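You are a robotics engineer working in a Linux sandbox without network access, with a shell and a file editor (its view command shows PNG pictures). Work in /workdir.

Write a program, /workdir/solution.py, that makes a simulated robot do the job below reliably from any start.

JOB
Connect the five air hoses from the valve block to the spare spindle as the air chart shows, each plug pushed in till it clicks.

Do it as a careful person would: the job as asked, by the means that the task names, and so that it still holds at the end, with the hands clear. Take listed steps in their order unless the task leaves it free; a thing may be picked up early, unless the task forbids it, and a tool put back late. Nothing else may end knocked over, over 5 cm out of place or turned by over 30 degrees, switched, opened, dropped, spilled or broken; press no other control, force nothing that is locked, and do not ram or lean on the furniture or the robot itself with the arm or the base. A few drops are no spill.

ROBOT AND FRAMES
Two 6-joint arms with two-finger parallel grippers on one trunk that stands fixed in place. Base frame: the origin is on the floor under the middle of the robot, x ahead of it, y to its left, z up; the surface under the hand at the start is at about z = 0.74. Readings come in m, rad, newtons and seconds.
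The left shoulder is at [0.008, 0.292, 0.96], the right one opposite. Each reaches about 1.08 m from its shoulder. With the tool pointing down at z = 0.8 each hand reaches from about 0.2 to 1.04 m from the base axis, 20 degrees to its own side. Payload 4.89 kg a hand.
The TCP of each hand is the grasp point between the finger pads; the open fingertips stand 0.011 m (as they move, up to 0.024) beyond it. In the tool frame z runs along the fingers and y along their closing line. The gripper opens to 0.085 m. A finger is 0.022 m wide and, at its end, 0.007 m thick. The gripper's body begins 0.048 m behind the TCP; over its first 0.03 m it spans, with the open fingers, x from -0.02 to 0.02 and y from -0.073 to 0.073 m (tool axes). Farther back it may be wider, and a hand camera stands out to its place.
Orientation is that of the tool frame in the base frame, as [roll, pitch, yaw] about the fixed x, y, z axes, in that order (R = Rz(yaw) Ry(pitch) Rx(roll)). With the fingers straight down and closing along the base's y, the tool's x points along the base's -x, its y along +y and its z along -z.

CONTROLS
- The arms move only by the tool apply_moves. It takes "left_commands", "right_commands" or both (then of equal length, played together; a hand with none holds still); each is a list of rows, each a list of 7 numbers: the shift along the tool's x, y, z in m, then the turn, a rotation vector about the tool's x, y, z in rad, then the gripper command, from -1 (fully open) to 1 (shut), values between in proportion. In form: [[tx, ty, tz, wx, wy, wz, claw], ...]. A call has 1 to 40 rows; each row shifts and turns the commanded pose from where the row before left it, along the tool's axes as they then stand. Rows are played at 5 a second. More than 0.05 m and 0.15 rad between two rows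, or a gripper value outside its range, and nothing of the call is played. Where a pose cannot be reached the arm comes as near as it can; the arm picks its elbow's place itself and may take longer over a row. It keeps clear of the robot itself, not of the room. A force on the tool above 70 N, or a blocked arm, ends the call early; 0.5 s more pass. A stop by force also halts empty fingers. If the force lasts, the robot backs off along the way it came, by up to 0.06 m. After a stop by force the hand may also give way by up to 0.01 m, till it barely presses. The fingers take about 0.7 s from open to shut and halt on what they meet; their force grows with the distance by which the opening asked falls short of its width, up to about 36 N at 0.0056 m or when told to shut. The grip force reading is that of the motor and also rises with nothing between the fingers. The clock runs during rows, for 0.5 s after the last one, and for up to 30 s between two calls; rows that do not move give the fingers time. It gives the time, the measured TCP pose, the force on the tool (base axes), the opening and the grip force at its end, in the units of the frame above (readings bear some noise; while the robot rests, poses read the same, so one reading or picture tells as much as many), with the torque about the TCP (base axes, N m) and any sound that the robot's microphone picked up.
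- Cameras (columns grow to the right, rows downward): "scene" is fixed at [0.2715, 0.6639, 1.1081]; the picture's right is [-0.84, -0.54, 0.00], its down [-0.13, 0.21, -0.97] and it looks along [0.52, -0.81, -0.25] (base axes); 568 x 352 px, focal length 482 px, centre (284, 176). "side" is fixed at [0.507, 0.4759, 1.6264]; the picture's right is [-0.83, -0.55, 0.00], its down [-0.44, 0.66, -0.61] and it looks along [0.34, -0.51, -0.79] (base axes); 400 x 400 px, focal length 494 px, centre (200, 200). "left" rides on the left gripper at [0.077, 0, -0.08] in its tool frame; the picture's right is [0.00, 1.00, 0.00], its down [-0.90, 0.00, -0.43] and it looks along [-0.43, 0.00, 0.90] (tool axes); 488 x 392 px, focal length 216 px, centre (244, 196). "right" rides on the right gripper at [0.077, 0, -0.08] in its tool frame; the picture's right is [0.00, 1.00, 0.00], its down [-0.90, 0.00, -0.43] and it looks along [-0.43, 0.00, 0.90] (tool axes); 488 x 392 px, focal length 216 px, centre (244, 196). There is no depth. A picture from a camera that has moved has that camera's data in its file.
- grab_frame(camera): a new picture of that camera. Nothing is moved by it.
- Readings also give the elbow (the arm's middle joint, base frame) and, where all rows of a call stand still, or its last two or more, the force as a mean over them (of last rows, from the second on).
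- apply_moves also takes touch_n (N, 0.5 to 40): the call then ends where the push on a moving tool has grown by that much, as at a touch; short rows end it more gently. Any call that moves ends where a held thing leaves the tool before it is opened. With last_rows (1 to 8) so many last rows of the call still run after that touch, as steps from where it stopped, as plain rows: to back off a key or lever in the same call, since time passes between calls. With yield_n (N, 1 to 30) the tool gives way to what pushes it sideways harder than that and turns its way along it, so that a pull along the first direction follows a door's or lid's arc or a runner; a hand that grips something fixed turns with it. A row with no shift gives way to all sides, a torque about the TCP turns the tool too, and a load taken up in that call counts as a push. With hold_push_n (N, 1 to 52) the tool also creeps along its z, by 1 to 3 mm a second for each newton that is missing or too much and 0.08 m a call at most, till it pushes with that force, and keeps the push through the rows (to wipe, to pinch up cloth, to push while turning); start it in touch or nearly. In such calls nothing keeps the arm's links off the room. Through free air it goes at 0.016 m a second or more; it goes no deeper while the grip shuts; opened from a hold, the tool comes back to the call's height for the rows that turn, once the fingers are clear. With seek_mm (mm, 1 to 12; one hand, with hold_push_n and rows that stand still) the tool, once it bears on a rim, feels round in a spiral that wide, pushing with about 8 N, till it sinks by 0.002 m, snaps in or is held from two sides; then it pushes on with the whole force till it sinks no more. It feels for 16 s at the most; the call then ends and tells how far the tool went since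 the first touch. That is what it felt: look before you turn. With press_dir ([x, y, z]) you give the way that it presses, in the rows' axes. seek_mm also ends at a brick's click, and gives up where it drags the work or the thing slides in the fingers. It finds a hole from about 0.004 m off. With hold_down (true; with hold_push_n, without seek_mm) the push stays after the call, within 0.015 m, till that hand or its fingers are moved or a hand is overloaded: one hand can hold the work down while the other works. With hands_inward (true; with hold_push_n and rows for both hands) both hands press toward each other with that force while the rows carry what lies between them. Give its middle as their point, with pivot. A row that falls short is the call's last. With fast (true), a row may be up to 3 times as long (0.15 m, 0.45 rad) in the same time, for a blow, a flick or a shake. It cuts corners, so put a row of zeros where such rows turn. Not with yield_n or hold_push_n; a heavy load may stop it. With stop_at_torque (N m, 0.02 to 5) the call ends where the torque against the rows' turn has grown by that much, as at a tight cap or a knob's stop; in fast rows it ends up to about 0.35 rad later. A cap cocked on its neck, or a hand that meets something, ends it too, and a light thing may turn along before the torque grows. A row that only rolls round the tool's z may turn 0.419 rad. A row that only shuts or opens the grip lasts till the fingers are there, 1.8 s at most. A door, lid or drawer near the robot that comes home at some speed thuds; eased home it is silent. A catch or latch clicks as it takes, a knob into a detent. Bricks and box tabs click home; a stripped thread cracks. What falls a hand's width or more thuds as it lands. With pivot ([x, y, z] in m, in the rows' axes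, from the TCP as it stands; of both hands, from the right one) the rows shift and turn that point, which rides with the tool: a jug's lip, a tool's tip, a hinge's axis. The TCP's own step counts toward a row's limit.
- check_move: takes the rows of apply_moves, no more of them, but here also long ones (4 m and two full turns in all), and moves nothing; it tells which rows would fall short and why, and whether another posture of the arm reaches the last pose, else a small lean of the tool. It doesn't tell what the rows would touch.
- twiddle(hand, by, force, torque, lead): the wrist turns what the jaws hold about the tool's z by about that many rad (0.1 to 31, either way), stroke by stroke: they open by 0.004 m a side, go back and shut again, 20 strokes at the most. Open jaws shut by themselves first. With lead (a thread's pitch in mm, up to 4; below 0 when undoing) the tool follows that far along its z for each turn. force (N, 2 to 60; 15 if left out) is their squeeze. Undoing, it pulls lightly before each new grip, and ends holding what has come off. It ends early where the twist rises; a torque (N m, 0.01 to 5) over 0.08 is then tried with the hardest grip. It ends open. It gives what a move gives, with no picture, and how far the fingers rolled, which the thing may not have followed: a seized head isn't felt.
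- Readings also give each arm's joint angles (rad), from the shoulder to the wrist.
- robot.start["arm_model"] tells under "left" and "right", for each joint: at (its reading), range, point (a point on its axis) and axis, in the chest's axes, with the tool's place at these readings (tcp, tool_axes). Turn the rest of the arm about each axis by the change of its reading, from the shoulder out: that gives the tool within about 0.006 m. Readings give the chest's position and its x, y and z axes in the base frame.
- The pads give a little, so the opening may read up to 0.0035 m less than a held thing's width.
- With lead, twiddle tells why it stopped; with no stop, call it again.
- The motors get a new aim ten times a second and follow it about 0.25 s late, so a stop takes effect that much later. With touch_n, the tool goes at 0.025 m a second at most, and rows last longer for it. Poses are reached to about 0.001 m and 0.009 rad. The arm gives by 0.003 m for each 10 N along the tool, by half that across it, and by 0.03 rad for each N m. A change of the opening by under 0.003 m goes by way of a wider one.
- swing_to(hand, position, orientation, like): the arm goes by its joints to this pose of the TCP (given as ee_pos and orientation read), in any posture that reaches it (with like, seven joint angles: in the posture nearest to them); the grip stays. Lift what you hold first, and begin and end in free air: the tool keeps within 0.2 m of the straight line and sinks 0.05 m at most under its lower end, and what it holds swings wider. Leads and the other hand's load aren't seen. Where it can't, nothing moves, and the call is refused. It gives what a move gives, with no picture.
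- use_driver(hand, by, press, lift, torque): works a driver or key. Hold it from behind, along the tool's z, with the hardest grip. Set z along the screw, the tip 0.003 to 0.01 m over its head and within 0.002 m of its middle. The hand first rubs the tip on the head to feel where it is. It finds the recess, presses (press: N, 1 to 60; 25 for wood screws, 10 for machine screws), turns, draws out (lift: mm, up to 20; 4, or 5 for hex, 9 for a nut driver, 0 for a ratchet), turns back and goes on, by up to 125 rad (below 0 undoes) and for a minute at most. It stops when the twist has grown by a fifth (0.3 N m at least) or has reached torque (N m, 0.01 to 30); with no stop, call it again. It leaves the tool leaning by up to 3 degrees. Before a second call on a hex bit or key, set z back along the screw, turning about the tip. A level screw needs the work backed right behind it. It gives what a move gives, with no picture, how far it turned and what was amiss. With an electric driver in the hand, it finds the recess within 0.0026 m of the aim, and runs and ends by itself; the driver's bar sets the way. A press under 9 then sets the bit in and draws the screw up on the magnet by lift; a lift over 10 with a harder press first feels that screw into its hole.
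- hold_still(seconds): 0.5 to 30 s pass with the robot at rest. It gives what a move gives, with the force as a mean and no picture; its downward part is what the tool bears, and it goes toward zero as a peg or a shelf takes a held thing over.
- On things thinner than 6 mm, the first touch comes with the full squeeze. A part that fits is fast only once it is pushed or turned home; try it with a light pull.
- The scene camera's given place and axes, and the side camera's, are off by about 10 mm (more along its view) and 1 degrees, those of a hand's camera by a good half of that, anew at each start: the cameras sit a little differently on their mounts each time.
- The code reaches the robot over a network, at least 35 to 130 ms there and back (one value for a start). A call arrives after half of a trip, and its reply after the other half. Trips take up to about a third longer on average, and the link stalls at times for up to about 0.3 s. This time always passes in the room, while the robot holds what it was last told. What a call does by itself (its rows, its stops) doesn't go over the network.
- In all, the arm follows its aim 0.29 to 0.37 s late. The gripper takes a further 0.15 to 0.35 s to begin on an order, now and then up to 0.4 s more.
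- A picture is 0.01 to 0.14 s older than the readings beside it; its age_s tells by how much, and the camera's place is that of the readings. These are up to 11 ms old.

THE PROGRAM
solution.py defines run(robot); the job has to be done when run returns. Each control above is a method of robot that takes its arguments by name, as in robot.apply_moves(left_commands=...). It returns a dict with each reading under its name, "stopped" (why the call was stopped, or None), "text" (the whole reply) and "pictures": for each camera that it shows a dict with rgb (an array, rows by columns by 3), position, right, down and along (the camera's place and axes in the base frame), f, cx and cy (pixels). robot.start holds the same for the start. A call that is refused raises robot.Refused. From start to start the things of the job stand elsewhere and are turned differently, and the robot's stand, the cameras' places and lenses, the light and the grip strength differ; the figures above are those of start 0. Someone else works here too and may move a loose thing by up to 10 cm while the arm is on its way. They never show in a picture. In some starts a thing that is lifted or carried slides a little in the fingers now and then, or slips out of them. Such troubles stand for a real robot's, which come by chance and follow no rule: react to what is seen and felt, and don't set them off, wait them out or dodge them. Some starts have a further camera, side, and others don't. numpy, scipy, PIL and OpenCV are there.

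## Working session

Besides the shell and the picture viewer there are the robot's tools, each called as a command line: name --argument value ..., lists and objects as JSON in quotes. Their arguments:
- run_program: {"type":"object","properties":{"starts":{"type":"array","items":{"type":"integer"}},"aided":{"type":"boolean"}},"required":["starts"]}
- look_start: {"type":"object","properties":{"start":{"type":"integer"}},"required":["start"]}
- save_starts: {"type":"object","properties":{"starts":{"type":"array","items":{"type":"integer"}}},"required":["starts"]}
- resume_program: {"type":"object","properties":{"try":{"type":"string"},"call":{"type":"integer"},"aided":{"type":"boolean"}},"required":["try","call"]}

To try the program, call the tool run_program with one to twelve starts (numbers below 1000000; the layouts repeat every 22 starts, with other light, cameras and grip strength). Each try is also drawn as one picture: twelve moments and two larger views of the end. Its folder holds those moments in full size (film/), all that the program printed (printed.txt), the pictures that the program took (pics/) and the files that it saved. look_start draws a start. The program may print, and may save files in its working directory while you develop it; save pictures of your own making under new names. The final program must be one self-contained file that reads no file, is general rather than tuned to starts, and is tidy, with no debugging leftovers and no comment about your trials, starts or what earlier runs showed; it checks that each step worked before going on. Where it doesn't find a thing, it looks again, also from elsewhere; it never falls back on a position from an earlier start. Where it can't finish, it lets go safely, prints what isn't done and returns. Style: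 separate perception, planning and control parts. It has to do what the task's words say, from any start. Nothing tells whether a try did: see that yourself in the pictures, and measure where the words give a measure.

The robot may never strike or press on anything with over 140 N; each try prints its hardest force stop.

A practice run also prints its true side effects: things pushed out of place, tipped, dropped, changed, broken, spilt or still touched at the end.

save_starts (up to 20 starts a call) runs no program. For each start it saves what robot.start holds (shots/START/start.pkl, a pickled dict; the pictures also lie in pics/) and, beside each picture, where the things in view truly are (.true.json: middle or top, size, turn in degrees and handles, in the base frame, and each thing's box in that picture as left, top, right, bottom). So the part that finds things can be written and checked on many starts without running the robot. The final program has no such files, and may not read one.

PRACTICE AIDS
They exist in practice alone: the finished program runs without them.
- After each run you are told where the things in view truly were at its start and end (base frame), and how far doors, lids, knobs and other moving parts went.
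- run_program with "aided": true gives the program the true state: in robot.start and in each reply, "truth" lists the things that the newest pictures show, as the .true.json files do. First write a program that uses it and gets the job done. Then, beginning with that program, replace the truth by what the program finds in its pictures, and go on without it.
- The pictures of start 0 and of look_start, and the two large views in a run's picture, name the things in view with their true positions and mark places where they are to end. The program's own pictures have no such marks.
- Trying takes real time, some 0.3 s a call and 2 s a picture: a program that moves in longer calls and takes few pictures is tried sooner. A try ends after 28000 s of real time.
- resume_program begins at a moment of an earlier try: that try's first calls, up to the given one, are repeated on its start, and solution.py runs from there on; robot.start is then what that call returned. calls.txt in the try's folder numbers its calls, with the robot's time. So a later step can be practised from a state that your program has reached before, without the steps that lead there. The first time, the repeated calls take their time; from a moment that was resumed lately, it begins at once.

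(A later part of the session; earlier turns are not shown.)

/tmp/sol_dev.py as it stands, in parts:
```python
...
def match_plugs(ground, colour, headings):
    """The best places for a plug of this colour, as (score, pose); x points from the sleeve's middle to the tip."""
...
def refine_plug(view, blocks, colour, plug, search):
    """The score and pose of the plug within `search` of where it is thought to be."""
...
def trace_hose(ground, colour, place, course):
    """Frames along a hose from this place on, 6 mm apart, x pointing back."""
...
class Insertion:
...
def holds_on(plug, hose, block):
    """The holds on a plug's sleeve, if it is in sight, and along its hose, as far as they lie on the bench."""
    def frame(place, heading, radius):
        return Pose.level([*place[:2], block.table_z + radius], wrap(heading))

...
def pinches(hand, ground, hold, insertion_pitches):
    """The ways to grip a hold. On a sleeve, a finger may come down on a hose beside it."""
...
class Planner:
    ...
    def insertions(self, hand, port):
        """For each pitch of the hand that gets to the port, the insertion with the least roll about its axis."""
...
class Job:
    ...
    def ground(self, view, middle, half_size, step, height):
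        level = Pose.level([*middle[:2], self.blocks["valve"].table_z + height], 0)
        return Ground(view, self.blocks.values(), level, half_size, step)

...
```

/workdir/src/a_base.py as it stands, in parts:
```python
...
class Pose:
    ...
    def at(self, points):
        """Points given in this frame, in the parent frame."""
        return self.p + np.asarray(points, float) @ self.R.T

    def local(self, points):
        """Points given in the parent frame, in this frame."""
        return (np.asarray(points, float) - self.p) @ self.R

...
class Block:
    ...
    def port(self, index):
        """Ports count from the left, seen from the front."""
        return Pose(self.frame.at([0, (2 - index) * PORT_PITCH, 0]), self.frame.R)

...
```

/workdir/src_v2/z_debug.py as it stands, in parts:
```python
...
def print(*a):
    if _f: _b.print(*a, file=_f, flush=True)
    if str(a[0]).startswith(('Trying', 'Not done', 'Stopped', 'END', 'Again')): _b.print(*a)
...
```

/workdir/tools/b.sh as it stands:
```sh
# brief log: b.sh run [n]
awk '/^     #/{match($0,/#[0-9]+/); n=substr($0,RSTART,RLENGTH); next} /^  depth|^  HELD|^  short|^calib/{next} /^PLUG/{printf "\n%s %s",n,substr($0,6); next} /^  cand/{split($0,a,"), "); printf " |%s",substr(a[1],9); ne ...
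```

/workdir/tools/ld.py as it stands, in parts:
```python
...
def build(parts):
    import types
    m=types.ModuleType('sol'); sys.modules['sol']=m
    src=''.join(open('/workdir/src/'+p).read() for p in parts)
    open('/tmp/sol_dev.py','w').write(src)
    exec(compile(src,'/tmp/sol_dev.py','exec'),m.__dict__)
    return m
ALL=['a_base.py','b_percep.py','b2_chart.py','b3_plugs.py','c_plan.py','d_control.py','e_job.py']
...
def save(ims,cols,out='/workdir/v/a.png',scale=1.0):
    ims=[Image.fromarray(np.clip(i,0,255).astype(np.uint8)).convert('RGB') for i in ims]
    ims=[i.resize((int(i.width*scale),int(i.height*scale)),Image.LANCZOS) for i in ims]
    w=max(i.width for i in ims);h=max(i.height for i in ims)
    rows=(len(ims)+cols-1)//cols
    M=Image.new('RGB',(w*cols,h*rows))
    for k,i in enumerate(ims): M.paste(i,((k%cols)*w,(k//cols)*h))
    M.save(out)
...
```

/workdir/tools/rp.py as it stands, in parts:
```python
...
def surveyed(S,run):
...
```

```bash
cd /workdir && cat src/b_percep.py src/b2_chart.py src/b3_plugs.py
```

```text
# ======================================================================================
# Perception: cameras and colours
# ======================================================================================

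class Camera:
    """What is known of a hand camera: its mount on the tool and the colour it gives the table."""

    def __init__(self, picture, tool):
        axes = np.column_stack([picture["right"], picture["down"], picture["along"]])
        self.nominal = tool.inverse() @ Pose(np.array(picture["position"]), Rotation.from_matrix(axes).as_matrix())
        self.error = np.zeros(6)
        self.table_colour = None
        self.K = np.array([[picture["f"], 0, picture["cx"] - 0.5], [0, picture["f"], picture["cy"] - 0.5], [0, 0, 1]])

    @property
    def mount(self):
        return self.nominal @ Pose(self.error[:3], Rotation.from_rotvec(self.error[3:]).as_matrix())

    def tool_to_see(self, point, axes, distance, above_axis):
        """The tool pose that shows `point` that many radians above the middle of the picture."""
        sight = axes @ self.mount.R @ [0, -np.sin(above_axis), np.cos(above_axis)]
        return Pose(point - distance * sight - axes @ self.mount.p, axes)


class View:
    """A picture of a hand camera with the tool pose at which it was taken."""

    def __init__(self, rgb, tool, camera):
        self.rgb, self.tool, self.camera = np.asarray(rgb, np.float32)[..., :3], tool, camera

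    @property
    def eye(self):
        return self.tool @ self.camera.mount

    @property
    def balanced(self):
        return self.rgb / self.camera.table_colour

    @cached_property
    def colours(self):
        return colour_maps(self.balanced)

    def project(self, points):
        q = self.eye.local(points) @ self.camera.K.T
        return q[..., :2] / np.maximum(q[..., 2:], 1e-3)

    def unwarp(self, image, origin, column_step, row_step, size):
        """The image laid onto a plane in the room; `size` is (columns, rows)."""
        eye = self.eye
        H = self.camera.K @ eye.R.T @ np.column_stack([column_step, row_step, origin - eye.p])
        return cv2.warpPerspective(image, H, size, flags=cv2.INTER_LINEAR | cv2.WARP_INVERSE_MAP)

    def above_fingers(self):
        """The part of the picture that the gripper never hides."""
        mask = np.zeros(self.rgb.shape[:2], np.float32)
        mask[:int(self.camera.K[1, 2] + 0.1 * self.camera.K[1, 1])] = 1
        return mask


def ramp(values, low, high):
    return np.clip((values - low) / (high - low), 0, 1)


def table_colour(view, frame, half_size):
    """The median colour of a patch of the table."""
    steps = np.linspace(-1, 1, 40)
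    patch = frame.at([[half_size[0] * a, half_size[1] * b, 0] for a in steps for b in steps])
    u, v = np.round(view.project(patch)).astype(int).T
    inside = (u >= 0) & (u < view.rgb.shape[1]) & (v >= 0) & (v < view.above_fingers()[:, 0].sum())
    return np.median(view.rgb[v[inside], u[inside]], axis=0) if inside.sum() > 100 else None


def colour_maps(balanced):
    """For each hose colour, how much each pixel is of it, from 0 to 1."""
    r, g, b = np.moveaxis(cv2.GaussianBlur(balanced, (0, 0), 0.6), 2, 0)
    across, along = 0.866 * (g - b), r - (g + b) / 2
    hue = np.degrees(np.arctan2(across, along))
    saturation = np.hypot(across, along) / (np.maximum(np.maximum(r, g), b) + 0.1)
    gaps = {name: np.abs((hue - value + 180) % 360 - 180) for name, value in HUES.items()}
    maps = {}
    for name, gap in gaps.items():
        rival = np.min([other for key, other in gaps.items() if key != name], axis=0)
        faint = {"yellow": 0.28, "green": 0.13}.get(name, 0.21)
        maps[name] = (ramp(rival - gap, -4, 4) * ramp(gap, 40, 28) * ramp(saturation, faint, faint + 0.2)
                      ).astype(np.float32)
    return maps


# ======================================================================================
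# Perception: the ports
# ======================================================================================

def find_blocks(views):
    """Rough poses of the blue and the black row of brass ports, with how clearly each was seen."""
    step, origin, size = 0.002, np.array([0.5, -0.8, TABLE_Z + PORT_HEIGHT]), (800, 320)
    found = {"valve": (0.0, None), "spindle": (0.0, None)}
    for view in views:
        maps, usable = view.colours, view.above_fingers()
        dark = ramp(view.balanced.max(axis=2), 0.7, 0.5) * (1 - maps["blue"])
        layers = np.dstack([maps["yellow"] + maps["orange"], maps["blue"], dark]) * usable[..., None]
        flat = view.unwarp(layers.astype(np.float32), origin, [0, step, 0], [step, 0, 0], size)
        flat = cv2.GaussianBlur(flat, (0, 0), 0.005 / step)
        for heading in np.radians(np.arange(-30, 31, 1.5)):
            def along_row(layer, place):
                shift = place * PORT_PITCH / step * np.array([np.cos(heading), -np.sin(heading)])
                return cv2.warpAffine(flat[..., layer], np.column_stack([np.eye(2), -shift]), size)

            rings = np.array([along_row(0, place) for place in range(-2, 3)])
            gaps = np.arange(-1.5, 2)
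            brass = (rings.mean(axis=0) + rings.min(axis=0)) / 2 - np.mean([along_row(0, g) for g in gaps], axis=0)
            for name, layer in (("valve", 1), ("spindle", 2)):
                score = brass * np.mean([along_row(layer, g) for g in gaps], axis=0)
                row, column = np.unravel_index(score.argmax(), score.shape)
                if score[row, column] > found[name][0]:
                    position = origin + step * np.array([row, column, 0]) - [0.006, 0, 0]
                    found[name] = (score[row, column], Block(Pose.level(position, heading)))
    return found


def find_bore(view, port, search):
    """The pixel of a port's dark bore, looked for within `search` of where it should be."""
    step = 0.0004
    half, margin = int(0.8 * PORT_RADIUS / step), int(search / step)
    radius = step * np.hypot(*np.mgrid[-half:half + 1, -half:half + 1])
    ring = ramp(radius, BORE_RADIUS - 0.001, BORE_RADIUS + 0.001) - 1
    ring = (ring - ring[radius < half * step].mean()) * (radius < half * step)
    r, g, b = np.moveaxis(view.balanced, 2, 0)
    reach = half + margin
    patch = view.unwarp(((r + g) / 2 - b).astype(np.float32), port.at([0, -reach * step, -reach * step]),
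                        port.R[:, 1] * step, port.R[:, 2] * step, (2 * reach + 1,) * 2)
    if patch.std() < 0.03:
        return None
    score = np.nan_to_num(cv2.matchTemplate(patch, ring.astype(np.float32), cv2.TM_CCOEFF_NORMED,
                                            mask=(radius < half * step).astype(np.float32)), posinf=0, neginf=0)
    strength = cv2.matchTemplate(patch, ring.astype(np.float32), cv2.TM_CCORR) / (ring ** 2).sum()
    score[strength < 0.12] = 0
    row, column = np.unravel_index(score.argmax(), score.shape)
    if score[row, column] < 0.85 or not (0 < row < 2 * margin and 0 < column < 2 * margin):
        return None
    row, column = peak(score, row, column)
    return view.project(port.at([0, (column - margin) * step, (row - margin) * step]))


def peak(score, row, column):
    """A maximum's place between the pixels."""
    def offset(before, here, after):
        return np.clip(0.5 * (before - after) / min(before - 2 * here + after, -1e-9), -0.5, 0.5)

    return (row + offset(*score[row - 1:row + 2, column]), column + offset(*score[row, column - 1:column + 2]))


def calibrate(views, block):
    """Fit a block's pose and the mount of the camera to the bores seen in its views.

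    Returns the block and whether the fit can be trusted.
    """
    camera = views[0].camera
    for search in (0.022, 0.008, 0.003):
        sightings = [(view, index, find_bore(view, block.port(index), search)) for view in views for index in range(5)]
        sightings = [sighting for sighting in sightings if sighting[2] is not None]
        if len(sightings) < 8:
            return block, False

        def misfit(x):
            camera.error = x[:6]
            mouths = Block(Pose.level(x[6:9], x[9])).mouths
            pixels = np.ravel([view.project(mouths[index]) - pixel for view, index, pixel in sightings])
            return np.r_[pixels / 0.15, x[:3] / 0.005, x[3:6] / 0.012]

        fit = least_squares(misfit, np.r_[camera.error, block.frame.p, block.frame.heading],
                            loss="soft_l1", x_scale=1e-3)
        errors = 0.15 * np.linalg.norm(misfit(fit.x)[:-6].reshape(-1, 2), axis=1)
        block = Block(Pose.level(fit.x[6:9], fit.x[9]))
    good = [sighting for sighting, error in zip(sightings, errors) if error < 0.7]
    trusted = len({index for _, index, _ in good}) == 5 and len({id(view) for view, _, _ in good}) >= 4
    print("calib", len(sightings), len(good), np.median(errors).round(3), fit.x.round(4), (np.sqrt(np.diag(np.linalg.inv(fit.jac.T @ fit.jac)))*1e3).round(2))  # DEBUG
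    return block, trusted and len(good) >= 14


# ======================================================================================
# Perception: the chart
# ======================================================================================

def colour_bars(colour_map):
    """The end pixels of the longest level bars in a colour map."""
    mask = cv2.morphologyEx((colour_map > 0.3).astype(np.uint8), cv2.MORPH_CLOSE, np.ones((3, 31), np.uint8))
    labels, count = ndimage.label(mask, np.ones((3, 3)))
    bars = []
    for box, label in zip(ndimage.find_objects(labels), range(1, count + 1)):
        rows, columns = np.nonzero(labels[box] == label)
        if columns.max() > max(40, 2 * rows.max()):
            ends = [(end, rows[np.abs(columns - end) <= 3].mean()) for end in (0, columns.max())]
            bars.append(np.array(ends) + [box[1].start, box[0].start])
    return sorted(bars, key=lambda ends: ends[0, 0] - ends[1, 0])[:3]


def find_chart(upright):
    """The colours of the chart's lines, and the map from (bar lengths, lines) to the picture's pixels."""
    maps = colour_maps(upright)
    grid = np.array([(end, line) for line in range(5) for end in (0, 1)], float)
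    best = (3.0, None, None)
    for bars in product(*(colour_bars(maps[colour]) for colour in HUES)):
        order = np.argsort([ends[:, 1].mean() for ends in bars])
        pixels = np.concatenate([bars[i] for i in order])
        H, _ = cv2.findHomography(grid, pixels)
        if H is not None:
            error = np.abs(cv2.perspectiveTransform(grid[None], H)[0] - pixels).max()
            if error < best[0]:
                best = (error, [list(HUES)[i] for i in order], H)
    return best[1:]


def port_labels(view, block):
    """The lettering above each of a block's ports."""
    step, size = 0.0004, (120, 42)
    grey = view.rgb.mean(axis=2)
    corner = [PORT_LENGTH, size[0] / 2 * step, LABEL_HEIGHT - PORT_HEIGHT + size[1] / 2 * step]
    labels = []
    for index in range(5):
        cell = view.unwarp(grey, block.port(index).at(corner), -step * block.frame.R[:, 1], -step * UP, size)
        rows, columns = np.nonzero(cell <= (np.percentile(cell, 75) + cell.min()) / 2)
        labels.append(cell[max(rows.min() - 3, 0):rows.max() + 4, max(columns.min() - 4, 0):columns.max() + 5])
    return labels


def chart_cells(grey, H, middle):
    """The five cells of one column of the chart, with some of their surroundings."""
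    cell = np.array([[1 / 290, 0, middle - 90 / 290], [0, 1 / 56, -32 / 56], [0, 0, 1]])
    return [cv2.warpPerspective(grey, H @ np.array([[1, 0, 0], [0, 1, line], [0, 0, 1]]) @ cell, (180, 64),
                                flags=cv2.INTER_CUBIC | cv2.WARP_INVERSE_MAP) for line in range(5)]


def pair_labels(cells, labels):
    """For each cell the index of the label with the same lettering; None if that isn't clear."""
    def likeness(cell, label):
        return max(cv2.matchTemplate(cv2.pyrDown(cell), cv2.resize(label, None, fx=wide, fy=high),
                                     cv2.TM_CCOEFF_NORMED).max()
                   for wide in np.arange(0.4, 0.61, 0.02) for high in (0.44, 0.51, 0.58, 0.65))

    table = np.array([[likeness(cell, label) for label in labels] for cell in cells])
    (second, _), (first, order) = sorted((table[range(5), order].sum(), order) for order in permutations(range(5)))[-2:]
    DBG.append((cells, labels, table[range(5), order].round(2), round(float(first - second), 2)))  # DEBUG
    return order if first - second > 0.1 and table[range(5), order].min() > 0.5 else None


def read_chart(view, labels):
    """For each block, the index of the port of each colour; None if the chart can't be read."""
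    upright = np.ascontiguousarray(view.balanced[::-1, ::-1], np.float32)
    colours, H = find_chart(upright)
    if H is None:
        return None
    orders = {name: pair_labels(chart_cells(upright.mean(axis=2), H, middle), labels[name])
              for name, middle in (("valve", -0.125), ("spindle", 1.21))}
    if None in orders.values():
        return None
    return {name: dict(zip(colours, order)) for name, order in orders.items()}


# ======================================================================================
# Perception: plugs and hoses
# ======================================================================================

class Ground:
    """The colours of a view laid onto a level plane around a frame, with the blocks blanked out."""

    def __init__(self, view, blocks, frame, half_size, step):
        self.frame, self.step = frame, step
        self.half = np.round(np.array(half_size) / step).astype(int)
        clear = np.ones(view.rgb.shape[:2], np.float32)
        for block in blocks:
            for outline in block.outlines:
                if view.eye.local(outline)[:, 2].min() > 0.01:
                    cv2.fillConvexPoly(clear, cv2.convexHull(np.round(view.project(outline)).astype(np.int32)), 0)

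        def flat(image):
            return view.unwarp(image * clear, self.point(0, 0), frame.R[:, 0] * step, frame.R[:, 1] * step,
                               tuple(2 * self.half + 1))

        self.seen = flat(1)
        self.layers = {colour: flat(layer) for colour, layer in view.colours.items()}
        self.brass = self.layers["yellow"] + self.layers["orange"]
        self.cluttered = np.minimum(sum(self.layers.values()), 1)

    def point(self, row, column):
        return self.frame.at([(column - self.half[0]) * self.step, (row - self.half[1]) * self.step, 0])

    def sample(self, layer, points):
        q = self.frame.local(points)[..., :2] / self.step + self.half
        return ndimage.map_coordinates(layer, [q[..., 1], q[..., 0]], order=1)


def plug_kernels(heading, step):
    """Filters for the layers of a plug's own colour and of brass; a plug in full view gives about 1."""
    reach = int(0.046 / step)
    v, u = step * np.mgrid[-reach:reach + 1, -reach:reach + 1]
    x, y = u * np.cos(heading) + v * np.sin(heading), v * np.cos(heading) - u * np.sin(heading)

    def box(start, end, half_width):
        return ramp(np.minimum(np.minimum(x - start, end - x), half_width - np.abs(y)), -step, step)

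    def mean_of(area):
        return (area / area.sum()).astype(np.float32)

    sleeve = box(-SLEEVE_HALF, SLEEVE_HALF, SLEEVE_RADIUS)
    around = box(-SLEEVE_HALF - 0.006, SLEEVE_HALF + 0.006, SLEEVE_RADIUS + 0.005) - np.maximum(sleeve, box(-1, 1, 0.006))
    metal = box(SLEEVE_HALF, STEM_END, STEM_RADIUS) + box(FERRULE_END, -SLEEVE_HALF, FERRULE_RADIUS)
    flanks = sleeve - box(-SLEEVE_HALF, SLEEVE_HALF, HOSE_RADIUS) * 0.7
    behind, ahead = box(-0.044, -0.032, HOSE_RADIUS), box(0.034, 0.042, 0.01)
    own = 0.75 * (mean_of(flanks) - mean_of(np.maximum(around, 0))) + 0.12 * mean_of(behind) - 0.5 * mean_of(ahead)
    return own, 0.13 * mean_of(metal)


def match_plugs(ground, colour, headings):
    """The best places for a plug of this colour, as (score, pose); x points from the sleeve's middle to the tip."""
    scores = []
    for heading in headings:
        own, metal = plug_kernels(heading, ground.step)
        scores.append(cv2.filter2D(ground.layers[colour], -1, own, borderType=cv2.BORDER_CONSTANT)
                      + cv2.filter2D(ground.brass, -1, metal, borderType=cv2.BORDER_CONSTANT))
    best, which = np.max(scores, axis=0), np.argmax(scores, axis=0)
    tops = (best == ndimage.maximum_filter(best, int(0.05 / ground.step))) & (best > 0.3)
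    found = [(best[r, c], Pose.level(ground.point(r, c), ground.frame.heading + headings[which[r, c]]))
             for r, c in zip(*np.nonzero(tops))]
    return sorted(found, key=lambda match: -match[0])


def refine_plug(view, blocks, colour, plug, search):
    """The score and pose of the plug within `search` of where it is thought to be."""
    for step, margin, headings in ((0.0015, search, np.radians(np.arange(0, 360, 10))),
                                   (0.0005, 0.003, np.radians(np.arange(-10, 11, 2)))):
        found = match_plugs(Ground(view, blocks, plug, [0.046 + margin] * 2, step), colour, headings)
        if not found:
            return 0.0, plug
        score, plug = found[0]
    return score, plug


def sleeve_shift(view, colour, plug):
    """How far along its axis a plug is from where it should be; None if no sleeve of this colour is there."""
    ground = Ground(view, [], plug, (0.04, 0.007), 0.0005)
    x = (np.arange(ground.seen.shape[1]) - ground.half[0]) * ground.step
    flanks = ground.layers[colour][[0, 1, 2, 3, -4, -3, -2, -1]].mean(axis=0)
    sleeve = ndimage.uniform_filter1d(flanks, int(0.014 / ground.step))
    sleeve[np.abs(x + 0.006) > 0.016] = 0
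    inside = np.argmax(sleeve - 10 * np.abs(x + 0.004))
    behind = np.nonzero(flanks[:inside] < 0.6 * sleeve[inside])[0]
    if sleeve[inside] < 0.5 or len(behind) == 0:
        return None
    eye = plug.local(view.eye.p)
    return x[behind[-1]] + SLEEVE_HALF + 0.0047 * abs((eye[0] + SLEEVE_HALF) / eye[2])


def trace_hose(ground, colour, place, course):
    """Frames along a hose from this place on, 6 mm apart, x pointing back."""
    frames, gap = [], 0
    while gap < 6 and len(frames) * 0.006 < HOSE_LENGTH:
        courses = course + np.radians(np.arange(-30, 31, 3))
        ways = np.column_stack([np.cos(courses), np.sin(courses), 0 * courses])
        colouring = ground.sample(ground.layers[colour], place + np.linspace(0.004, 0.02, 9)[:, None, None] * ways)
        course = np.average(courses, weights=np.exp(12 * colouring.mean(axis=0) - 4 * (courses - course) ** 2))
        place = place + 0.006 * np.array([np.cos(course), np.sin(course), 0])
        gap = 0 if ground.sample(ground.layers[colour], place[None])[0] > 0.4 else gap + 1
        frames.append(Pose.level(place, wrap(course + np.pi)))
    return frames[:len(frames) - gap]


def centre_on_hose(ground, colour, frame):
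    """The frame shifted sideways onto the hose; None if the hose isn't there."""
    across = np.arange(-0.015, 0.015, 0.0005)
    points = frame.at([[[x, y, 0] for y in across] for x in (-0.005, 0, 0.005)])
    profile = ndimage.gaussian_filter1d(ground.sample(ground.layers[colour], points).mean(axis=0), 4, mode="constant")
    return Pose(frame.at([0, across[profile.argmax()], 0]), frame.R) if profile.max() > 0.4 else None


def hose_ends(ground, colour):
    """Where the longest piece of a hose in view is lost to sight, x pointing onward."""
    labels, count = ndimage.label(ground.layers[colour] > 0.5)
    if count == 0:
        return []
    piece = np.argwhere(labels == 1 + np.bincount(labels.ravel())[1:].argmax())
    seed = ground.point(*piece[len(piece) // 2])
    trails = sorted((trace_hose(ground, colour, seed, course) for course in np.arange(0, 2 * np.pi, np.pi / 4)), key=len)
    return [Pose.level(trail[-1].p, wrap(trail[-1].heading + np.pi)) for trail in trails[-4:] if len(trail) > 3]
```

```bash
cd /workdir && sh tools/b.sh 015_start16; echo; echo ======; sh tools/b.sh 015_start2
```

```text
 ; edge {'r': [], 'o': [], 'y': [], 'g': [], 'b': [(0.73, 0.09)]}
#23 valve orange 0 |(0.76, [0.861, 0.182], 1.57 ; grasp l [0.861 0.139] [ 0.68 0.01 -0.73] h 1.58 o 0 cost 0.22 fit None
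#34 valve orange 1 |(0.8, [0.832, 0.183], 1.64 c0.88 ; grasp l [0.83 0.18] [ 0.12 0.01 -0.99] h 1.64 o 28 cost 0.15 fit 0 ; edge {'r': [], 'o': [], 'y': [], 'g': [], 'b': [(0.69, 0.09)]}
#51 valve green 0 |(0.83, [0.637, 0.154], 1.68 c0.82 ; grasp l [0.637 0.152] [ 0. 0. -1.] h 1.68 o 28 cost -0.01 fit 0 ; edge {'r': [], 'o': [], 'y': [], 'g': [], 'b': [(0.71, 0.09)]}
#68 valve yellow 0 |(0.8, [0.822, 0.309], 1.5 c0.85 ; grasp l [0.822 0.304] [ 0. 0. -1.] h 1.5 o 28 cost -0.01 fit 0 ; edge {'r': [], 'o': [], 'y': [], 'g': [], 'b': [(0.71, 0.09)]}
#85 valve red 0 |(0.82, [0.779, 0.248], 1.57 c0.85 ; grasp l [0.779 0.246] [ 0. 0. -1.] h 1.57 o 28 cost -0.01 fit 0 ; edge {'r': [], 'o': [], 'y': [], 'g': [], 'b': [(0.7, 0.09)]}
#102 valve blue 0 |(0.82, [0.667, 0.286], 1.76 c0.83 ; grasp l [0.668 0.282] [ 0. 0. -1.] h 1.76 o 28 cost -0.01 fit 0 ; edge {'r': [], 'o': [], 'y': [], 'g': [], 'b': [(0.73, 0.088)]}
#119 spindle red 0 |(0.85, [0.782, -0.39], -1.54 c0.87 ; grasp r [ 0.782 -0.388] [ 0. 0. -1.] h -1.54 o 28 cost 0.17 fit 0 ;Trying again: the fingers came down on something.
#128 spindle red 1 |(0.85, [0.782, -0.39], -1.57 c0.87 ; grasp r [ 0.782 -0.388] [ 0. 0. -1.] h -1.54 o 28 cost 0.17 fit 0 ;Trying again: the fingers came down on something.
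#136 spindle red 2 |(0.84, [0.782, -0.39], -1.54 c0.86 ; grasp r [ 0.782 -0.388] [ 0. 0. -1.] h -1.54 o 28 cost 0.17 fit 0 ;Trying again: the fingers came down on something.
#144 spindle red 3 |(0.85, [0.783, -0.39], -1.54 c0.87 ; grasp r [ 0.782 -0.388] [ 0. 0. -1.] h -1.54 o 28 cost 0.17 fit 0 ;Trying again: the fingers came down on something. ; edge {'r': [], 'o': [], 'y': [], 'g': [], 'b': [(0.74, 0.088)]}
#154 spindle blue 0 |(0.84, [0.674, -0.346], -1.57 c0.85 ; grasp r [ 0.674 -0.345] [ 0. 0. -1.] h -1.57 o 28 cost -0.01 fit 0
#170 spindle red 4 |(0.86, [0.783, -0.392], -1.54 c0.88 ; grasp r [ 0.783 -0.389] [ 0. 0. -1.] h -1.54 o 28 cost 0.18 fit 0 ;Trying again: the fingers came down on something.
#178 spindle red 5 |(0.87, [0.783, -0.392], -1.54 c0.88 ; grasp r [ 0.783 -0.389] [ 0. 0. -1.] h -1.54 o 28 cost 0.18 fit 0 ;Trying again: the fingers came down on something.
#186 spindle red 6 |(0.86, [0.782, -0.391], -1.57 c0.87 ; grasp r [ 0.783 -0.389] [ 0. 0. -1.] h -1.54 o 28 cost 0.18 fit 0 ;Trying again: the fingers came down on something.
#194 spindle red 7 |(0.84, [0.783, -0.392], -1.54 c0.88 ; grasp r [ 0.783 -0.389] [ 0. 0. -1.] h -1.54 o 28 cost 0.17 fit 0 ;Trying again: the fingers came down on something. ; edge {'r': [], 'o': [], 'y': [], 'g': [], 'b': []}
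#204 spindle green 0 |(0.82, [0.765, -0.509], -1.41 c0.85 ; grasp r [ 0.764 -0.505] [ 0. 0. -1.] h -1.41 o 28 cost -0.01 fit 0
#220 spindle red 8 |(0.86, [0.783, -0.392], -1.54 c0.88 ; grasp r [ 0.783 -0.389] [ 0. 0. -1.] h -1.54 o 28 cost 0.18 fit 0 ;Trying again: the fingers came down on something.
#228 spindle red 9 |(0.84, [0.782, -0.392], -1.54 ; grasp r [ 0.715 -0.052] [ 0. 0. -1.] h -1.38 o 18 cost 0.32 fit None ; resting [ 0.669 -0.045] -1.38
#240 spindle red 10 |(0.87, [0.776, -0.374], -1.19 c0.88 ; grasp r [ 0.775 -0.371] [ 0. 0. -1.] h -1.19 o 28 cost 0.16 fit 0 ;Trying again: the fingers shut on nothing.
#250 spindle red 11 |(0.86, [0.776, -0.374], -1.17 c0.87 ; grasp r [ 0.775 -0.372] [ 0. 0. -1.] h -1.2 o 28 cost 0.15 fit 0 ;Trying again: the fingers shut on nothing. ; edge {'r': [], 'o': [], 'y': [], 'g': [], 'b': []}
#262 spindle orange 0 |(0.84, [0.891, -0.551], -1.15 c0.89 ; grasp r [ 0.89 -0.546] [ 0.06 -0.14 -0.99] h -1.15 o 28 cost 0.01 fit 0.15 ; edge {'r': [], 'o': [(0.51, 0.118)], 'y': [], 'g': [], 'b': []}
#280 spindle yellow 0 |(0.86, [0.782, -0.377], -0.79 c0.88 ; grasp r [ 0.78 -0.374] [ 0. 0. -1.] h -0.79 o 22 cost 0.1 fit 0 ; gaps {'red': None, 'orange': (1.4), 'yellow': (0.9), 'green': (0.4), 'blue': (0.4)} ; gaps {'red': None, 'orange': (0.9), 'yellow': (
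#304 spindle red 0 |(0.85, [0.738, -0.39], -1.2 c0.86 ; grasp r [ 0.737 -0.388] [ 0. 0. -1.] h -1.2 o 28 cost -0.01 fit 0 ; gaps {'red': (0.4), 'orange': (1.4), 'yellow': (0.9), 'green': (0.4), 'blue': (0.4)} ; gaps {'red': (-1.1), 'orange': (0.9), 'yellow': (

======
 ; edge {'r': [], 'o': [], 'y': [], 'g': [(0.73, 0.056)], 'b': [(0.72, 0.116)]}
#23 secure green |(0.85, [0.642, -0.388], -1.57 c0.86 ; grasp r [ 0.643 -0.385] [ 0. 0. -1.] h -1.57 o 28 cost 0.07 fit None ; resting [ 0.705 -0.481] -1.57
#35 valve orange 0 |(0.89, [0.734, 0.247], 1.57 c0.89 ; grasp l [0.734 0.244] [ 0. 0. -1.] h 1.57 o 22 cost -0.01 fit 0 ; edge {'r': [], 'o': [], 'y': [], 'g': [(0.69, 0.118)], 'b': [(0.63, 0.114)]}
#53 valve green 0 |(0.85, [0.627, 0.175], 1.68 c0.86 ; grasp l [0.627 0.173] [ 0. 0. -1.] h 1.68 o 28 cost -0.01 fit 0 ; edge {'r': [], 'o': [], 'y': [], 'g': [(0.64, 0.116)], 'b': [(0.63, 0.112)]}
#70 valve yellow 0 |(0.84, [0.856, 0.235], 1.73 c0.87 ; grasp l [0.853 0.239] [ 0.14 -0.13 -0.98] h -1.47 o 28 cost 0.13 fit None ; resting [0.753 0.268] -1.47
#82 valve yellow 1 |(0.85, [0.748, 0.265], 1.68 c0.88 ; grasp l [0.748 0.262] [ 0. 0. -1.] h 1.68 o 28 cost -0.01 fit 0 ; edge {'r': [], 'o': [(0.45, 0.132)], 'y': [], 'g': [(0.64, 0.118)], 'b': [(0.63, 0.112)]}
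#99 valve red 0 |(0.85, [0.796, 0.334], 1.54 c0.87 ; grasp l [0.796 0.33 ] [ 0. 0. -1.] h 1.54 o 28 cost -0.01 fit 0 ; edge {'r': [], 'o': [(0.45, 0.132)], 'y': [], 'g': [(0.64, 0.118)], 'b': [(0.63, 0.112)]}
#116 valve blue 0 |(0.82, [0.706, 0.352], 1.57 c0.85 ; grasp l [0.707 0.348] [ 0. 0. -1.] h 1.57 o 28 cost -0.01 fit 0 ; edge {'r': [], 'o': [(0.48, 0.077)], 'y': [], 'g': [(0.64, 0.118)], 'b': [(0.6, 0.092)]}
#133 spindle red 0 |(0.79, [0.875, -0.337], -1.24 ; grasp r [ 0.825 -0.234] [ 0. 0. -1.] h -1.02 o 18 cost 0.16 fit None ; resting [ 0.716 -0.252] -1.02
#146 spindle red 1 |(0.84, [0.8, -0.344], -0.89 c0.86 ; grasp r [ 0.798 -0.342] [ 0. 0. -1.] h -0.89 o 28 cost 0.11 fit 0 ; edge {'r': [], 'o': [], 'y': [], 'g': [(0.65, 0.118)], 'b': [(0.62, 0.092)]}
#164 spindle blue 0 |(0.73, [0.677, -0.286], -1.57 c0.75 ; grasp r [ 0.678 -0.283] [ 0. 0. -1.] h -1.61 o 28 cost 0.13 fit 0 ;Trying again: the blue plug has slid in the fingers. ; resting [ 0.796 -0.272] -1.61
#180 spindle blue 1 |(0.82, [0.799, -0.28], -1.05 c0.85 ; grasp r [ 0.797 -0.279] [ 0. 0. -1.] h -1.01 o 28 cost -0.01 fit 0 ; edge {'r': [], 'o': [(0.52, 0.071)], 'y': [], 'g': [(0.72, 0.116)], 'b': []}
#200 spindle green 0 |(0.83, [0.702, -0.482], -1.34 c0.85 ; grasp r [ 0.701 -0.477] [ 0. 0. -1.] h -1.34 o 28 cost -0.01 fit 0 ; edge {'r': [], 'o': [(0.48, 0.073)], 'y': [], 'g': [], 'b': []}
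#218 spindle orange 0 |(0.86, [0.772, -0.507], -1.24 c0.9 ; grasp r [ 0.772 -0.503] [ 0. 0. -1.] h -1.24 o 28 cost -0.01 fit 0 ; edge {'r': [], 'o': [], 'y': [], 'g': [], 'b': []}
#236 spindle yellow 0 |(0.86, [0.818, -0.396], -0.98 c0.89 ; grasp r [ 0.817 -0.392] [ 0. 0. -1.] h -0.98 o 28 cost -0.01 fit 0 ; gaps {'red': (1.0), 'orange': (1.5), 'yellow': (1.0), 'green': (1.0), 'blue': (1.0)} ; gaps {'red': (-0.5), 'orange': (0.5), 'yell
```

```bash
cd /workdir && awk '/#119 /,/#137 /' runs/015_start16/debug.txt | cut -c1-220; awk '/#240 /,/#252 /' runs/015_start16/debug.txt | cut -c1-220; cat tools/sh.py; cat tools/rp.py; cat tools/ins.sh
```

```text
     #119 grab_frame {'camera': 'right'}
  edge {'r': [], 'o': [], 'y': [], 'g': [], 'b': [(0.73, 0.088)]}
PLUG spindle red 0
     #120 t=227.4 l n=7 [0.6062, 0.2539, 1.0553] w 0.0259 F [0.1, 0.4, -0.6]  
     #121 t=229.2 r n=5 [0.7637, -0.3739, 0.9989] w 0.085 F [0.4, 0.0, -0.3]  
     #122 grab_frame {'camera': 'right'}
  cand [(0.85, [0.782, -0.39], -1.54), (0.85, [0.782, -0.39], -1.54), (0.37, [0.771, -0.215], 1.57), (0.36, [0.744, -0.135], -1.31)]
     #123 t=234.6 r n=13 [0.7802, -0.3829, 0.877] w 0.085 F [0.2, 0.0, -0.2]  
     #124 grab_frame {'camera': 'right'}
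  close 0.87 [ 0.0015 -0.      0.    ] 0.0
  grasp r [ 0.782 -0.388] [ 0.  0. -1.] h -1.54 o 28 cost 0.17 fit 0
     #125 t=236.7 r n=5 [0.7821, -0.3885, 0.8189] w 0.028 F [0.2, 0.0, -0.2]  
     #126 t=239.3 r n=12 [0.782, -0.3873, 0.779] w 0.028 F [0.0, -0.3, 0.8] {'touch_n': 4} ["stopped in row 10 (right hand): the force on the tool changed by as much as was asked; the commanded pose now lies on the row's
  short 0.0153
Trying again: the fingers came down on something.
     #127 t=240.2 r n=1 [0.782, -0.3873, 0.779] w 0.028 F [-0.2, -0.1, 1.0]  
     #128 t=242.9 r n=10 [0.743, -0.3888, 0.9003] w 0.028 F [0.2, 0.4, -0.5]  
PLUG spindle red 1
     #129 t=246.0 r n=12 [0.7614, -0.3699, 0.9987] w 0.0853 F [-0.5, -0.5, 0.4]  
     #130 grab_frame {'camera': 'right'}
  cand [(0.85, [0.782, -0.39], -1.57), (0.85, [0.782, -0.39], -1.57), (0.37, [0.771, -0.22], 1.57), (0.36, [0.744, -0.136], -1.31)]
     #131 t=251.9 r n=13 [0.7819, -0.3869, 0.8755] w 0.0853 F [0.5, 0.1, -0.7]  
     #132 grab_frame {'camera': 'right'}
  close 0.87 [0.001  0.0005 0.    ] 0.03
  grasp r [ 0.782 -0.388] [ 0.  0. -1.] h -1.54 o 28 cost 0.17 fit 0
     #133 t=254.1 r n=5 [0.7814, -0.3892, 0.8184] w 0.0282 F [0.0, -0.4, 0.0]  
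     #134 t=256.6 r n=12 [0.7832, -0.3875, 0.7792] w 0.0282 F [-0.5, -0.2, 0.9] {'touch_n': 4} ["stopped in row 10 (right hand): the force on the tool changed by as much as was asked; the commanded pose now lies on the r
  short 0.0155
Trying again: the fingers came down on something.
     #135 t=257.5 r n=1 [0.7836, -0.3874, 0.7792] w 0.0282 F [1.0, 0.3, 0.3]  
     #136 t=260.2 r n=10 [0.743, -0.3863, 0.9003] w 0.0282 F [0.1, 0.4, -0.3]  
PLUG spindle red 2
     #137 t=263.5 r n=13 [0.7617, -0.3721, 1.0009] w 0.0851 F [-2.0, -0.1, 0.1]  
     #240 t=475.1 r n=11 [0.6289, -0.0447, 0.8995] w 0.0153 F [0.4, -0.7, 0.1]  
PLUG spindle red 10
     #241 t=478.0 r n=11 [0.762, -0.3691, 1.0033] w 0.0852 F [-0.5, -0.2, -0.6]  
     #242 grab_frame {'camera': 'right'}
  cand [(0.87, [0.776, -0.374], -1.19), (0.86, [0.776, -0.374], -1.17), (0.36, [0.687, -0.013], 1.27), (0.38, [0.716, -0.206], -1.2)]
     #243 t=482.5 r n=10 [0.7763, -0.3724, 0.8704] w 0.0852 F [0.6, 0.0, -0.5]  
     #244 grab_frame {'camera': 'right'}
  close 0.88 [ 0.0005 -0.      0.    ] 0.0
  grasp r [ 0.775 -0.371] [ 0.  0. -1.] h -1.19 o 28 cost 0.16 fit 0
     #245 t=484.6 r n=5 [0.7745, -0.3711, 0.8195] w 0.0282 F [0.2, -0.5, 0.8]  
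     #246 t=487.4 r n=12 [0.7762, -0.3693, 0.774] w 0.0282 F [0.6, -0.7, 1.3] {'touch_n': 4} ["stopped in row 11 (right hand): the force on the tool changed by as much as was asked; the commanded pose now lies on the row
  short 0.0103
     #247 t=488.2 r n=1 [0.7754, -0.3709, 0.7749] w 0.0282 F [-0.2, 0.7, 3.1]  
     #248 t=489.7 r n=1 [0.7757, -0.3714, 0.7791] w 0.0 F [0.4, 1.3, 9.4]  
Trying again: the fingers shut on nothing.
     #249 t=491.4 r n=1 [0.7756, -0.3713, 0.7783] w 0.0103 F [-0.1, 0.5, -0.9]  
     #250 t=494.1 r n=10 [0.7364, -0.373, 0.8967] w 0.0103 F [0.0, -0.2, -0.2]  
PLUG spindle red 11
     #251 t=496.9 r n=10 [0.761, -0.3711, 1.0015] w 0.085 F [-0.5, -0.1, 0.2]  
     #252 grab_frame {'camera': 'right'}
# usage: sh.py cols scale run:call ... ; shows logged pictures upright
from ld import *
cache={}
ims=[]
for a in sys.argv[3:]:
    r,n=a.split(':')
    if r not in cache: cache[r]=pickle.load(open(f'/workdir/runs/{r}/log.pkl','rb'))['calls']
    for k in n.split(','):
        name,kw,rep=cache[r][int(k)-1]
        im=np.ascontiguousarray(rep['pictures'][kw['camera']]['rgb'][::-1,::-1,:3])
        cv2.putText(im,f'{r} #{k}',(5,15),0,0.5,(255,255,0),1); ims.append(im)
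save(ims,int(sys.argv[1]),scale=float(sys.argv[2]))
# offline reconstruction of the surveyed job from a run's log
from ld import *
class Stop(Exception): pass
class Fake:
    class Refused(Exception): pass
    def __init__(s,L): s.start=L['start']; s.calls=L['calls']; s.i=0
    def __getattr__(s,name):
        def call(**k):
            n,kk,rep=s.calls[s.i]; s.i+=1
            assert n==name,(n,name,s.i)
            return rep
        return call
def surveyed(S,run):
    import os
    S.DBG=[]; S.print=lambda *a:None
    L=pickle.load(open(f'/workdir/runs/{run}/log.pkl','rb'))
    J=S.Job(Fake(L))
    cache=f'/workdir/runs/{run}/survey.pkl'
    if os.path.exists(cache):
        P=pickle.load(open(cache,'rb'))
        for h in S.SIDE: J.arms.cameras[h].error=P['err'][h]; J.arms.cameras[h].table_colour=P['tc'][h]
        J.blocks={k:S.Block(S.Pose(*P[k])) for k in ('valve','spindle')}; J.hands={'valve':'left','spindle':'right'}
    else:
        J.find_blocks(); J.measure_ports()
        pickle.dump({'err':{h:J.arms.cameras[h].error for h in S.SIDE},'tc':{h:J.arms.cameras[h].table_colour for h in S.SIDE},**{k:(b.frame.p,b.frame.R) for k,b in J.blocks.items()}},open(cache,'wb'))
    J.planner=S.Planner(L['start'],J.blocks.values())
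    J.chart={'valve': {'blue': 0, 'red': 1, 'yellow': 2, 'green': 3, 'orange': 4}, 'spindle': {'blue': 1, 'red': 0, 'yellow': 4, 'green': 2, 'orange': 3}}
    V={}
    for i,(n,k,rep) in enumerate(L['calls'],1):
        if n=='grab_frame':
            h=k['camera']; V[i]=S.View(rep['pictures'][h]['rgb'],J.arms.pose(h),J.arms.cameras[h]); V[i].hand=h
        elif 'left_ee_pos' in rep: J.arms.state=rep
    del S.print
    return J,V,L
np.set_printoptions(precision=3,suppress=True,linewidth=200)
for r in "$@"; do echo "== $r"; awk '/^PLUG/{p=substr($2,1,1) " " substr($3,1,3)} /^  short/{s=$2} /^  HELD/{h=$(NF-1) " p" $NF; f=1; k=""} /seek_mm/{match($0,/touch: \[[^]]*\]/); printf "   SEEK %s s=%s held=%s first=%s %s\n",p,s,h,d,substr($0,RSTART+7,RLENGTH-7)} /pivot/{print "   ROCK"} /^  depth/&&f{d=$0; sub(/.*\[/,"[",d); gsub(/  +/," ",d); f=0; all=all " " sprintf("%.0f",$2*1000)} END{print "   depths" all}' $r/debug.txt; done
```

```bash
cd /workdir/tools && python3 sh.py 2 1.6 015_start16:122,124,244,242
```

```text
(no output)
```

View /workdir/v/a.png

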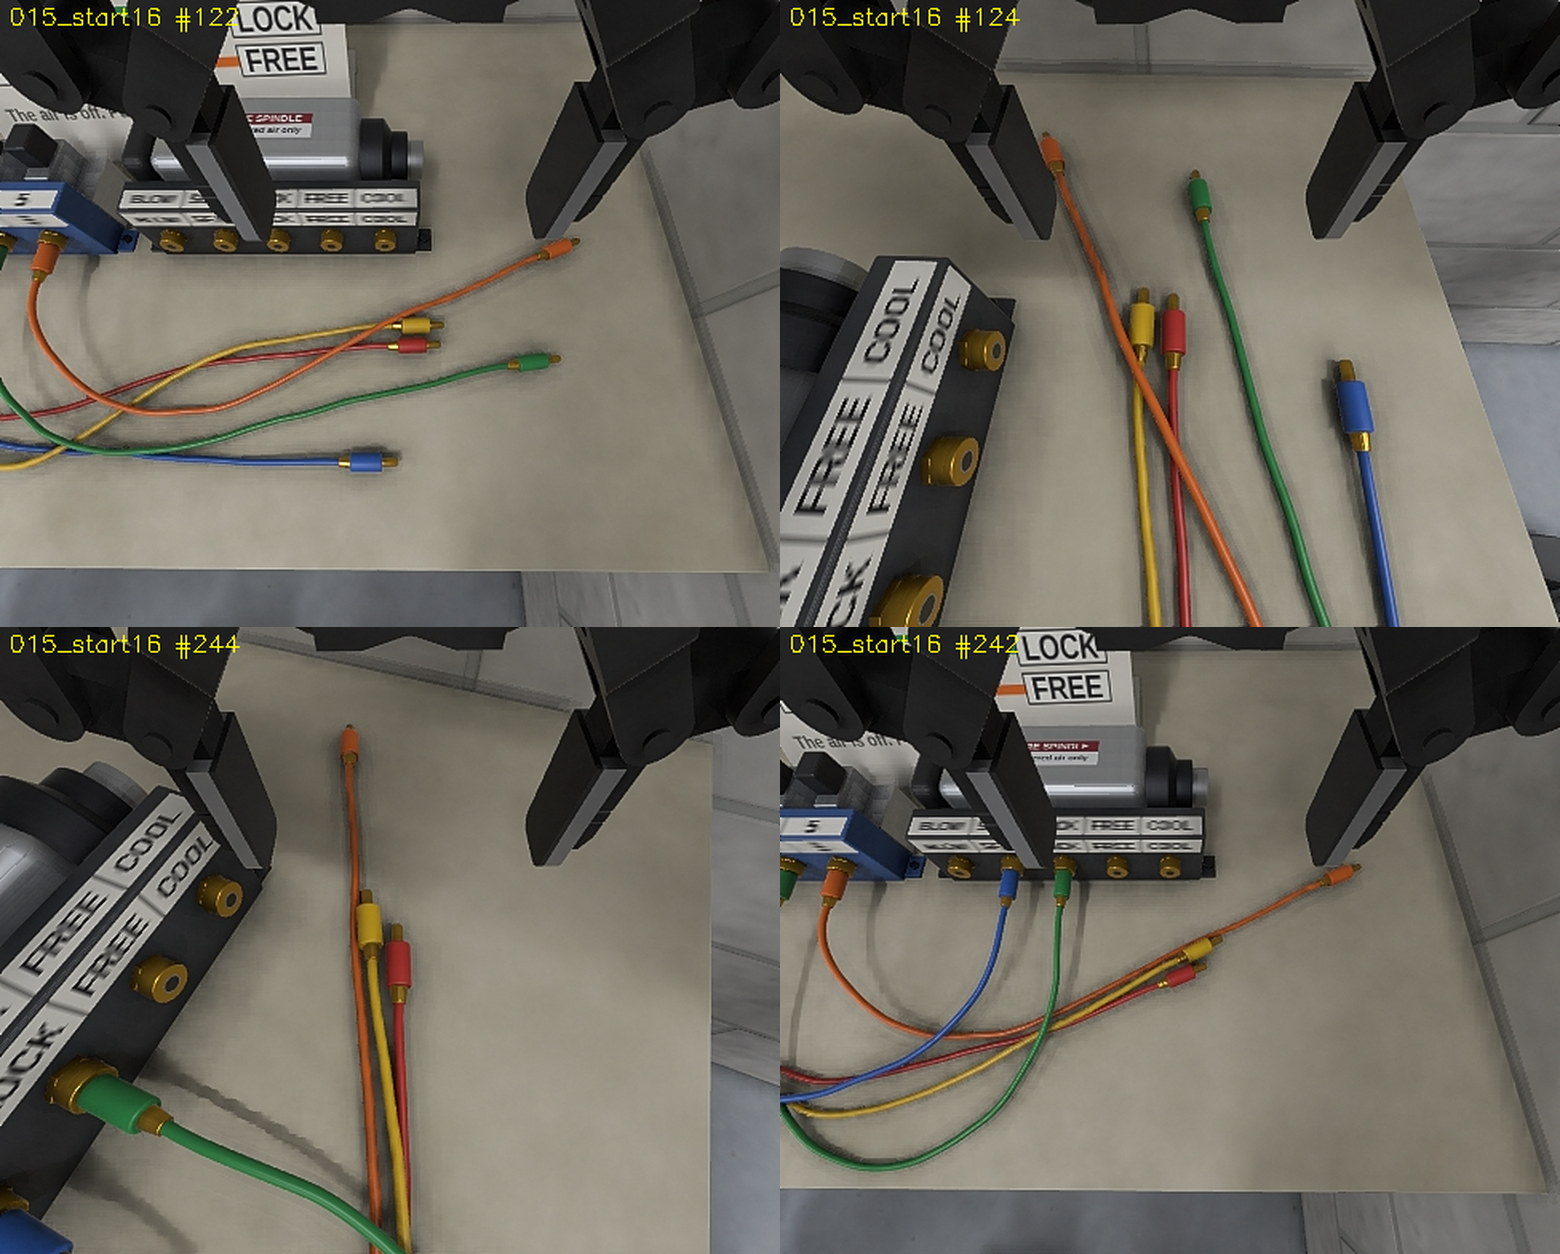

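```bash
cd /workdir/tools && nproc && cat ld.py && cat q1.py
```

```text
2
import sys; sys.path.insert(0,'/workdir')
import pickle,time,numpy as np,cv2
from PIL import Image
import importlib.util
def build(parts):
    import types
    m=types.ModuleType('sol'); sys.modules['sol']=m
    src=''.join(open('/workdir/src/'+p).read() for p in parts)
    open('/tmp/sol_dev.py','w').write(src)
    exec(compile(src,'/tmp/sol_dev.py','exec'),m.__dict__)
    return m
ALL=['a_base.py','b_percep.py','b2_chart.py','b3_plugs.py','c_plan.py','d_control.py','e_job.py']
def views_of(S,path):
    L=pickle.load(open(path+'/log.pkl','rb'))
    class R: start=L['start']
    a=S.Arms(R); V={}; T={}
    for i,(n,k,rep) in enumerate(L['calls'],1):
        if n=='grab_frame':
            h=k['camera']; V[i]=S.View(rep['pictures'][h]['rgb'],a.pose(h),a.cameras[h]); V[i].hand=h; T[i]=rep.get('truth')
        elif 'left_ee_pos' in rep: a.state=rep
    return a,V,T,L
def save(ims,cols,out='/workdir/v/a.png',scale=1.0):
    ims=[Image.fromarray(np.clip(i,0,255).astype(np.uint8)).convert('RGB') for i in ims]
    ims=[i.resize((int(i.width*scale),int(i.height*scale)),Image.LANCZOS) for i in ims]
    w=max(i.width for i in ims);h=max(i.height for i in ims)
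    rows=(len(ims)+cols-1)//cols
    M=Image.new('RGB',(w*cols,h*rows))
    for k,i in enumerate(ims): M.paste(i,((k%cols)*w,(k//cols)*h))
    M.save(out)
def survey(S,s):
    P=pickle.load(open('/workdir/tools/prep.pkl','rb'))[s]
    a,V,T,L=views_of(S,f'/workdir/runs/008_start{s}')
    for h in a.cameras: a.cameras[h].error=P['err'][h]; a.cameras[h].table_colour=P['tc'][h]
    B={k:S.Block(S.Pose(*P[k])) for k in ('valve','spindle')}
    return a,V,T,B
SV=(0,1,2,4,5,6,7,8,9,10,11)
from rp import *
S=build(ALL)
for run,k,c in (('011_start3',24,'orange'),('011_start19',24,'red'),('014_start16',24,'orange'),('014_start20',56,'yellow')):
    J,V,L=surveyed(S,run)
    v=V[k]; b=J.blocks['valve']
    g=J.ground(v,b.frame.at([-0.15,0.11,-0.042]),(0.27,0.38),0.002,0.008)
    pl=S.match_plugs(g,c,np.radians(np.arange(0,360,15)))[0][1]; sc,pl=S.refine_plug(v,J.blocks.values(),c,pl,0.004)
    hose=S.trace_hose(g,c,pl.at([S.FERRULE_END,0,0]),pl.heading+np.pi)
    ins=J.planner.insertions('left',J.port('valve',c))
    if k>30: J.planner.taken_ports=[b.port(i) for i in (3,4)]
    for h in ('left',):
        t=time.time(); G=J.planner.best_grasp(h,g,S.holds_on(pl,hose,b),ins,0.005)
        print(h,pl.p,len(hose),G and (G.hold.frame.p,G.tool.R[:,2],G.opening,G.cost,J.planner.clearance(G.tool,G.opening), J.planner.resting_pose('left',g,c,pl,G,b,None).p),time.time()-t)
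```

```bash
cd /workdir/tools && cat > q2.py <<'E'
from rp import *
S=build(ALL)
J,V,L=surveyed(S,'015_start16')
ims=[]
for k,c in ((122,'red'),(242,'red')):
    v=V[k]; b=J.blocks['spindle']
    g=J.ground(v,b.frame.at([-0.15,-0.11,-0.042]),(0.27,0.38),0.002,0.008)
    pl=S.match_plugs(g,c,np.radians(np.arange(0,360,15)))[0][1]; sc,pl=S.refine_plug(v,J.blocks.values(),c,pl,0.004)
    hose=S.trace_hose(g,c,pl.at([S.FERRULE_END,0,0]),pl.heading+np.pi)
    ins=J.planner.insertions('right',J.port('spindle',c))
    H=S.holds_on(pl,hose,b)
    print(len(hose),len(H))
    for h in H:
        G=list(S.pinches('right',g,h,ins))
        if G: print(h.frame.p,round(h.frame.heading,2),round(min(x.cost for x in G),3))
    im=np.dstack([g.layers['red'],g.layers['yellow'],g.cluttered*0.7])*255
    for f in hose:
        q=(g.frame.local(f.p)[:2]/g.step+g.half).astype(int); im[q[1],q[0]]=255
    ims.append(im)
save(ims,2,scale=2.5)
E
python3 q2.py
```

```text
62 42
[ 0.782 -0.386  0.747] -1.54 0.171
[ 0.782 -0.39   0.747] 1.61 0.267
[ 0.757 -0.169  0.742] -1.37 0.236
[ 0.757 -0.169  0.742] 1.77 0.242
14 10
[ 0.775 -0.37   0.747] -1.19 0.179
[ 0.776 -0.374  0.747] 1.95 0.269
```

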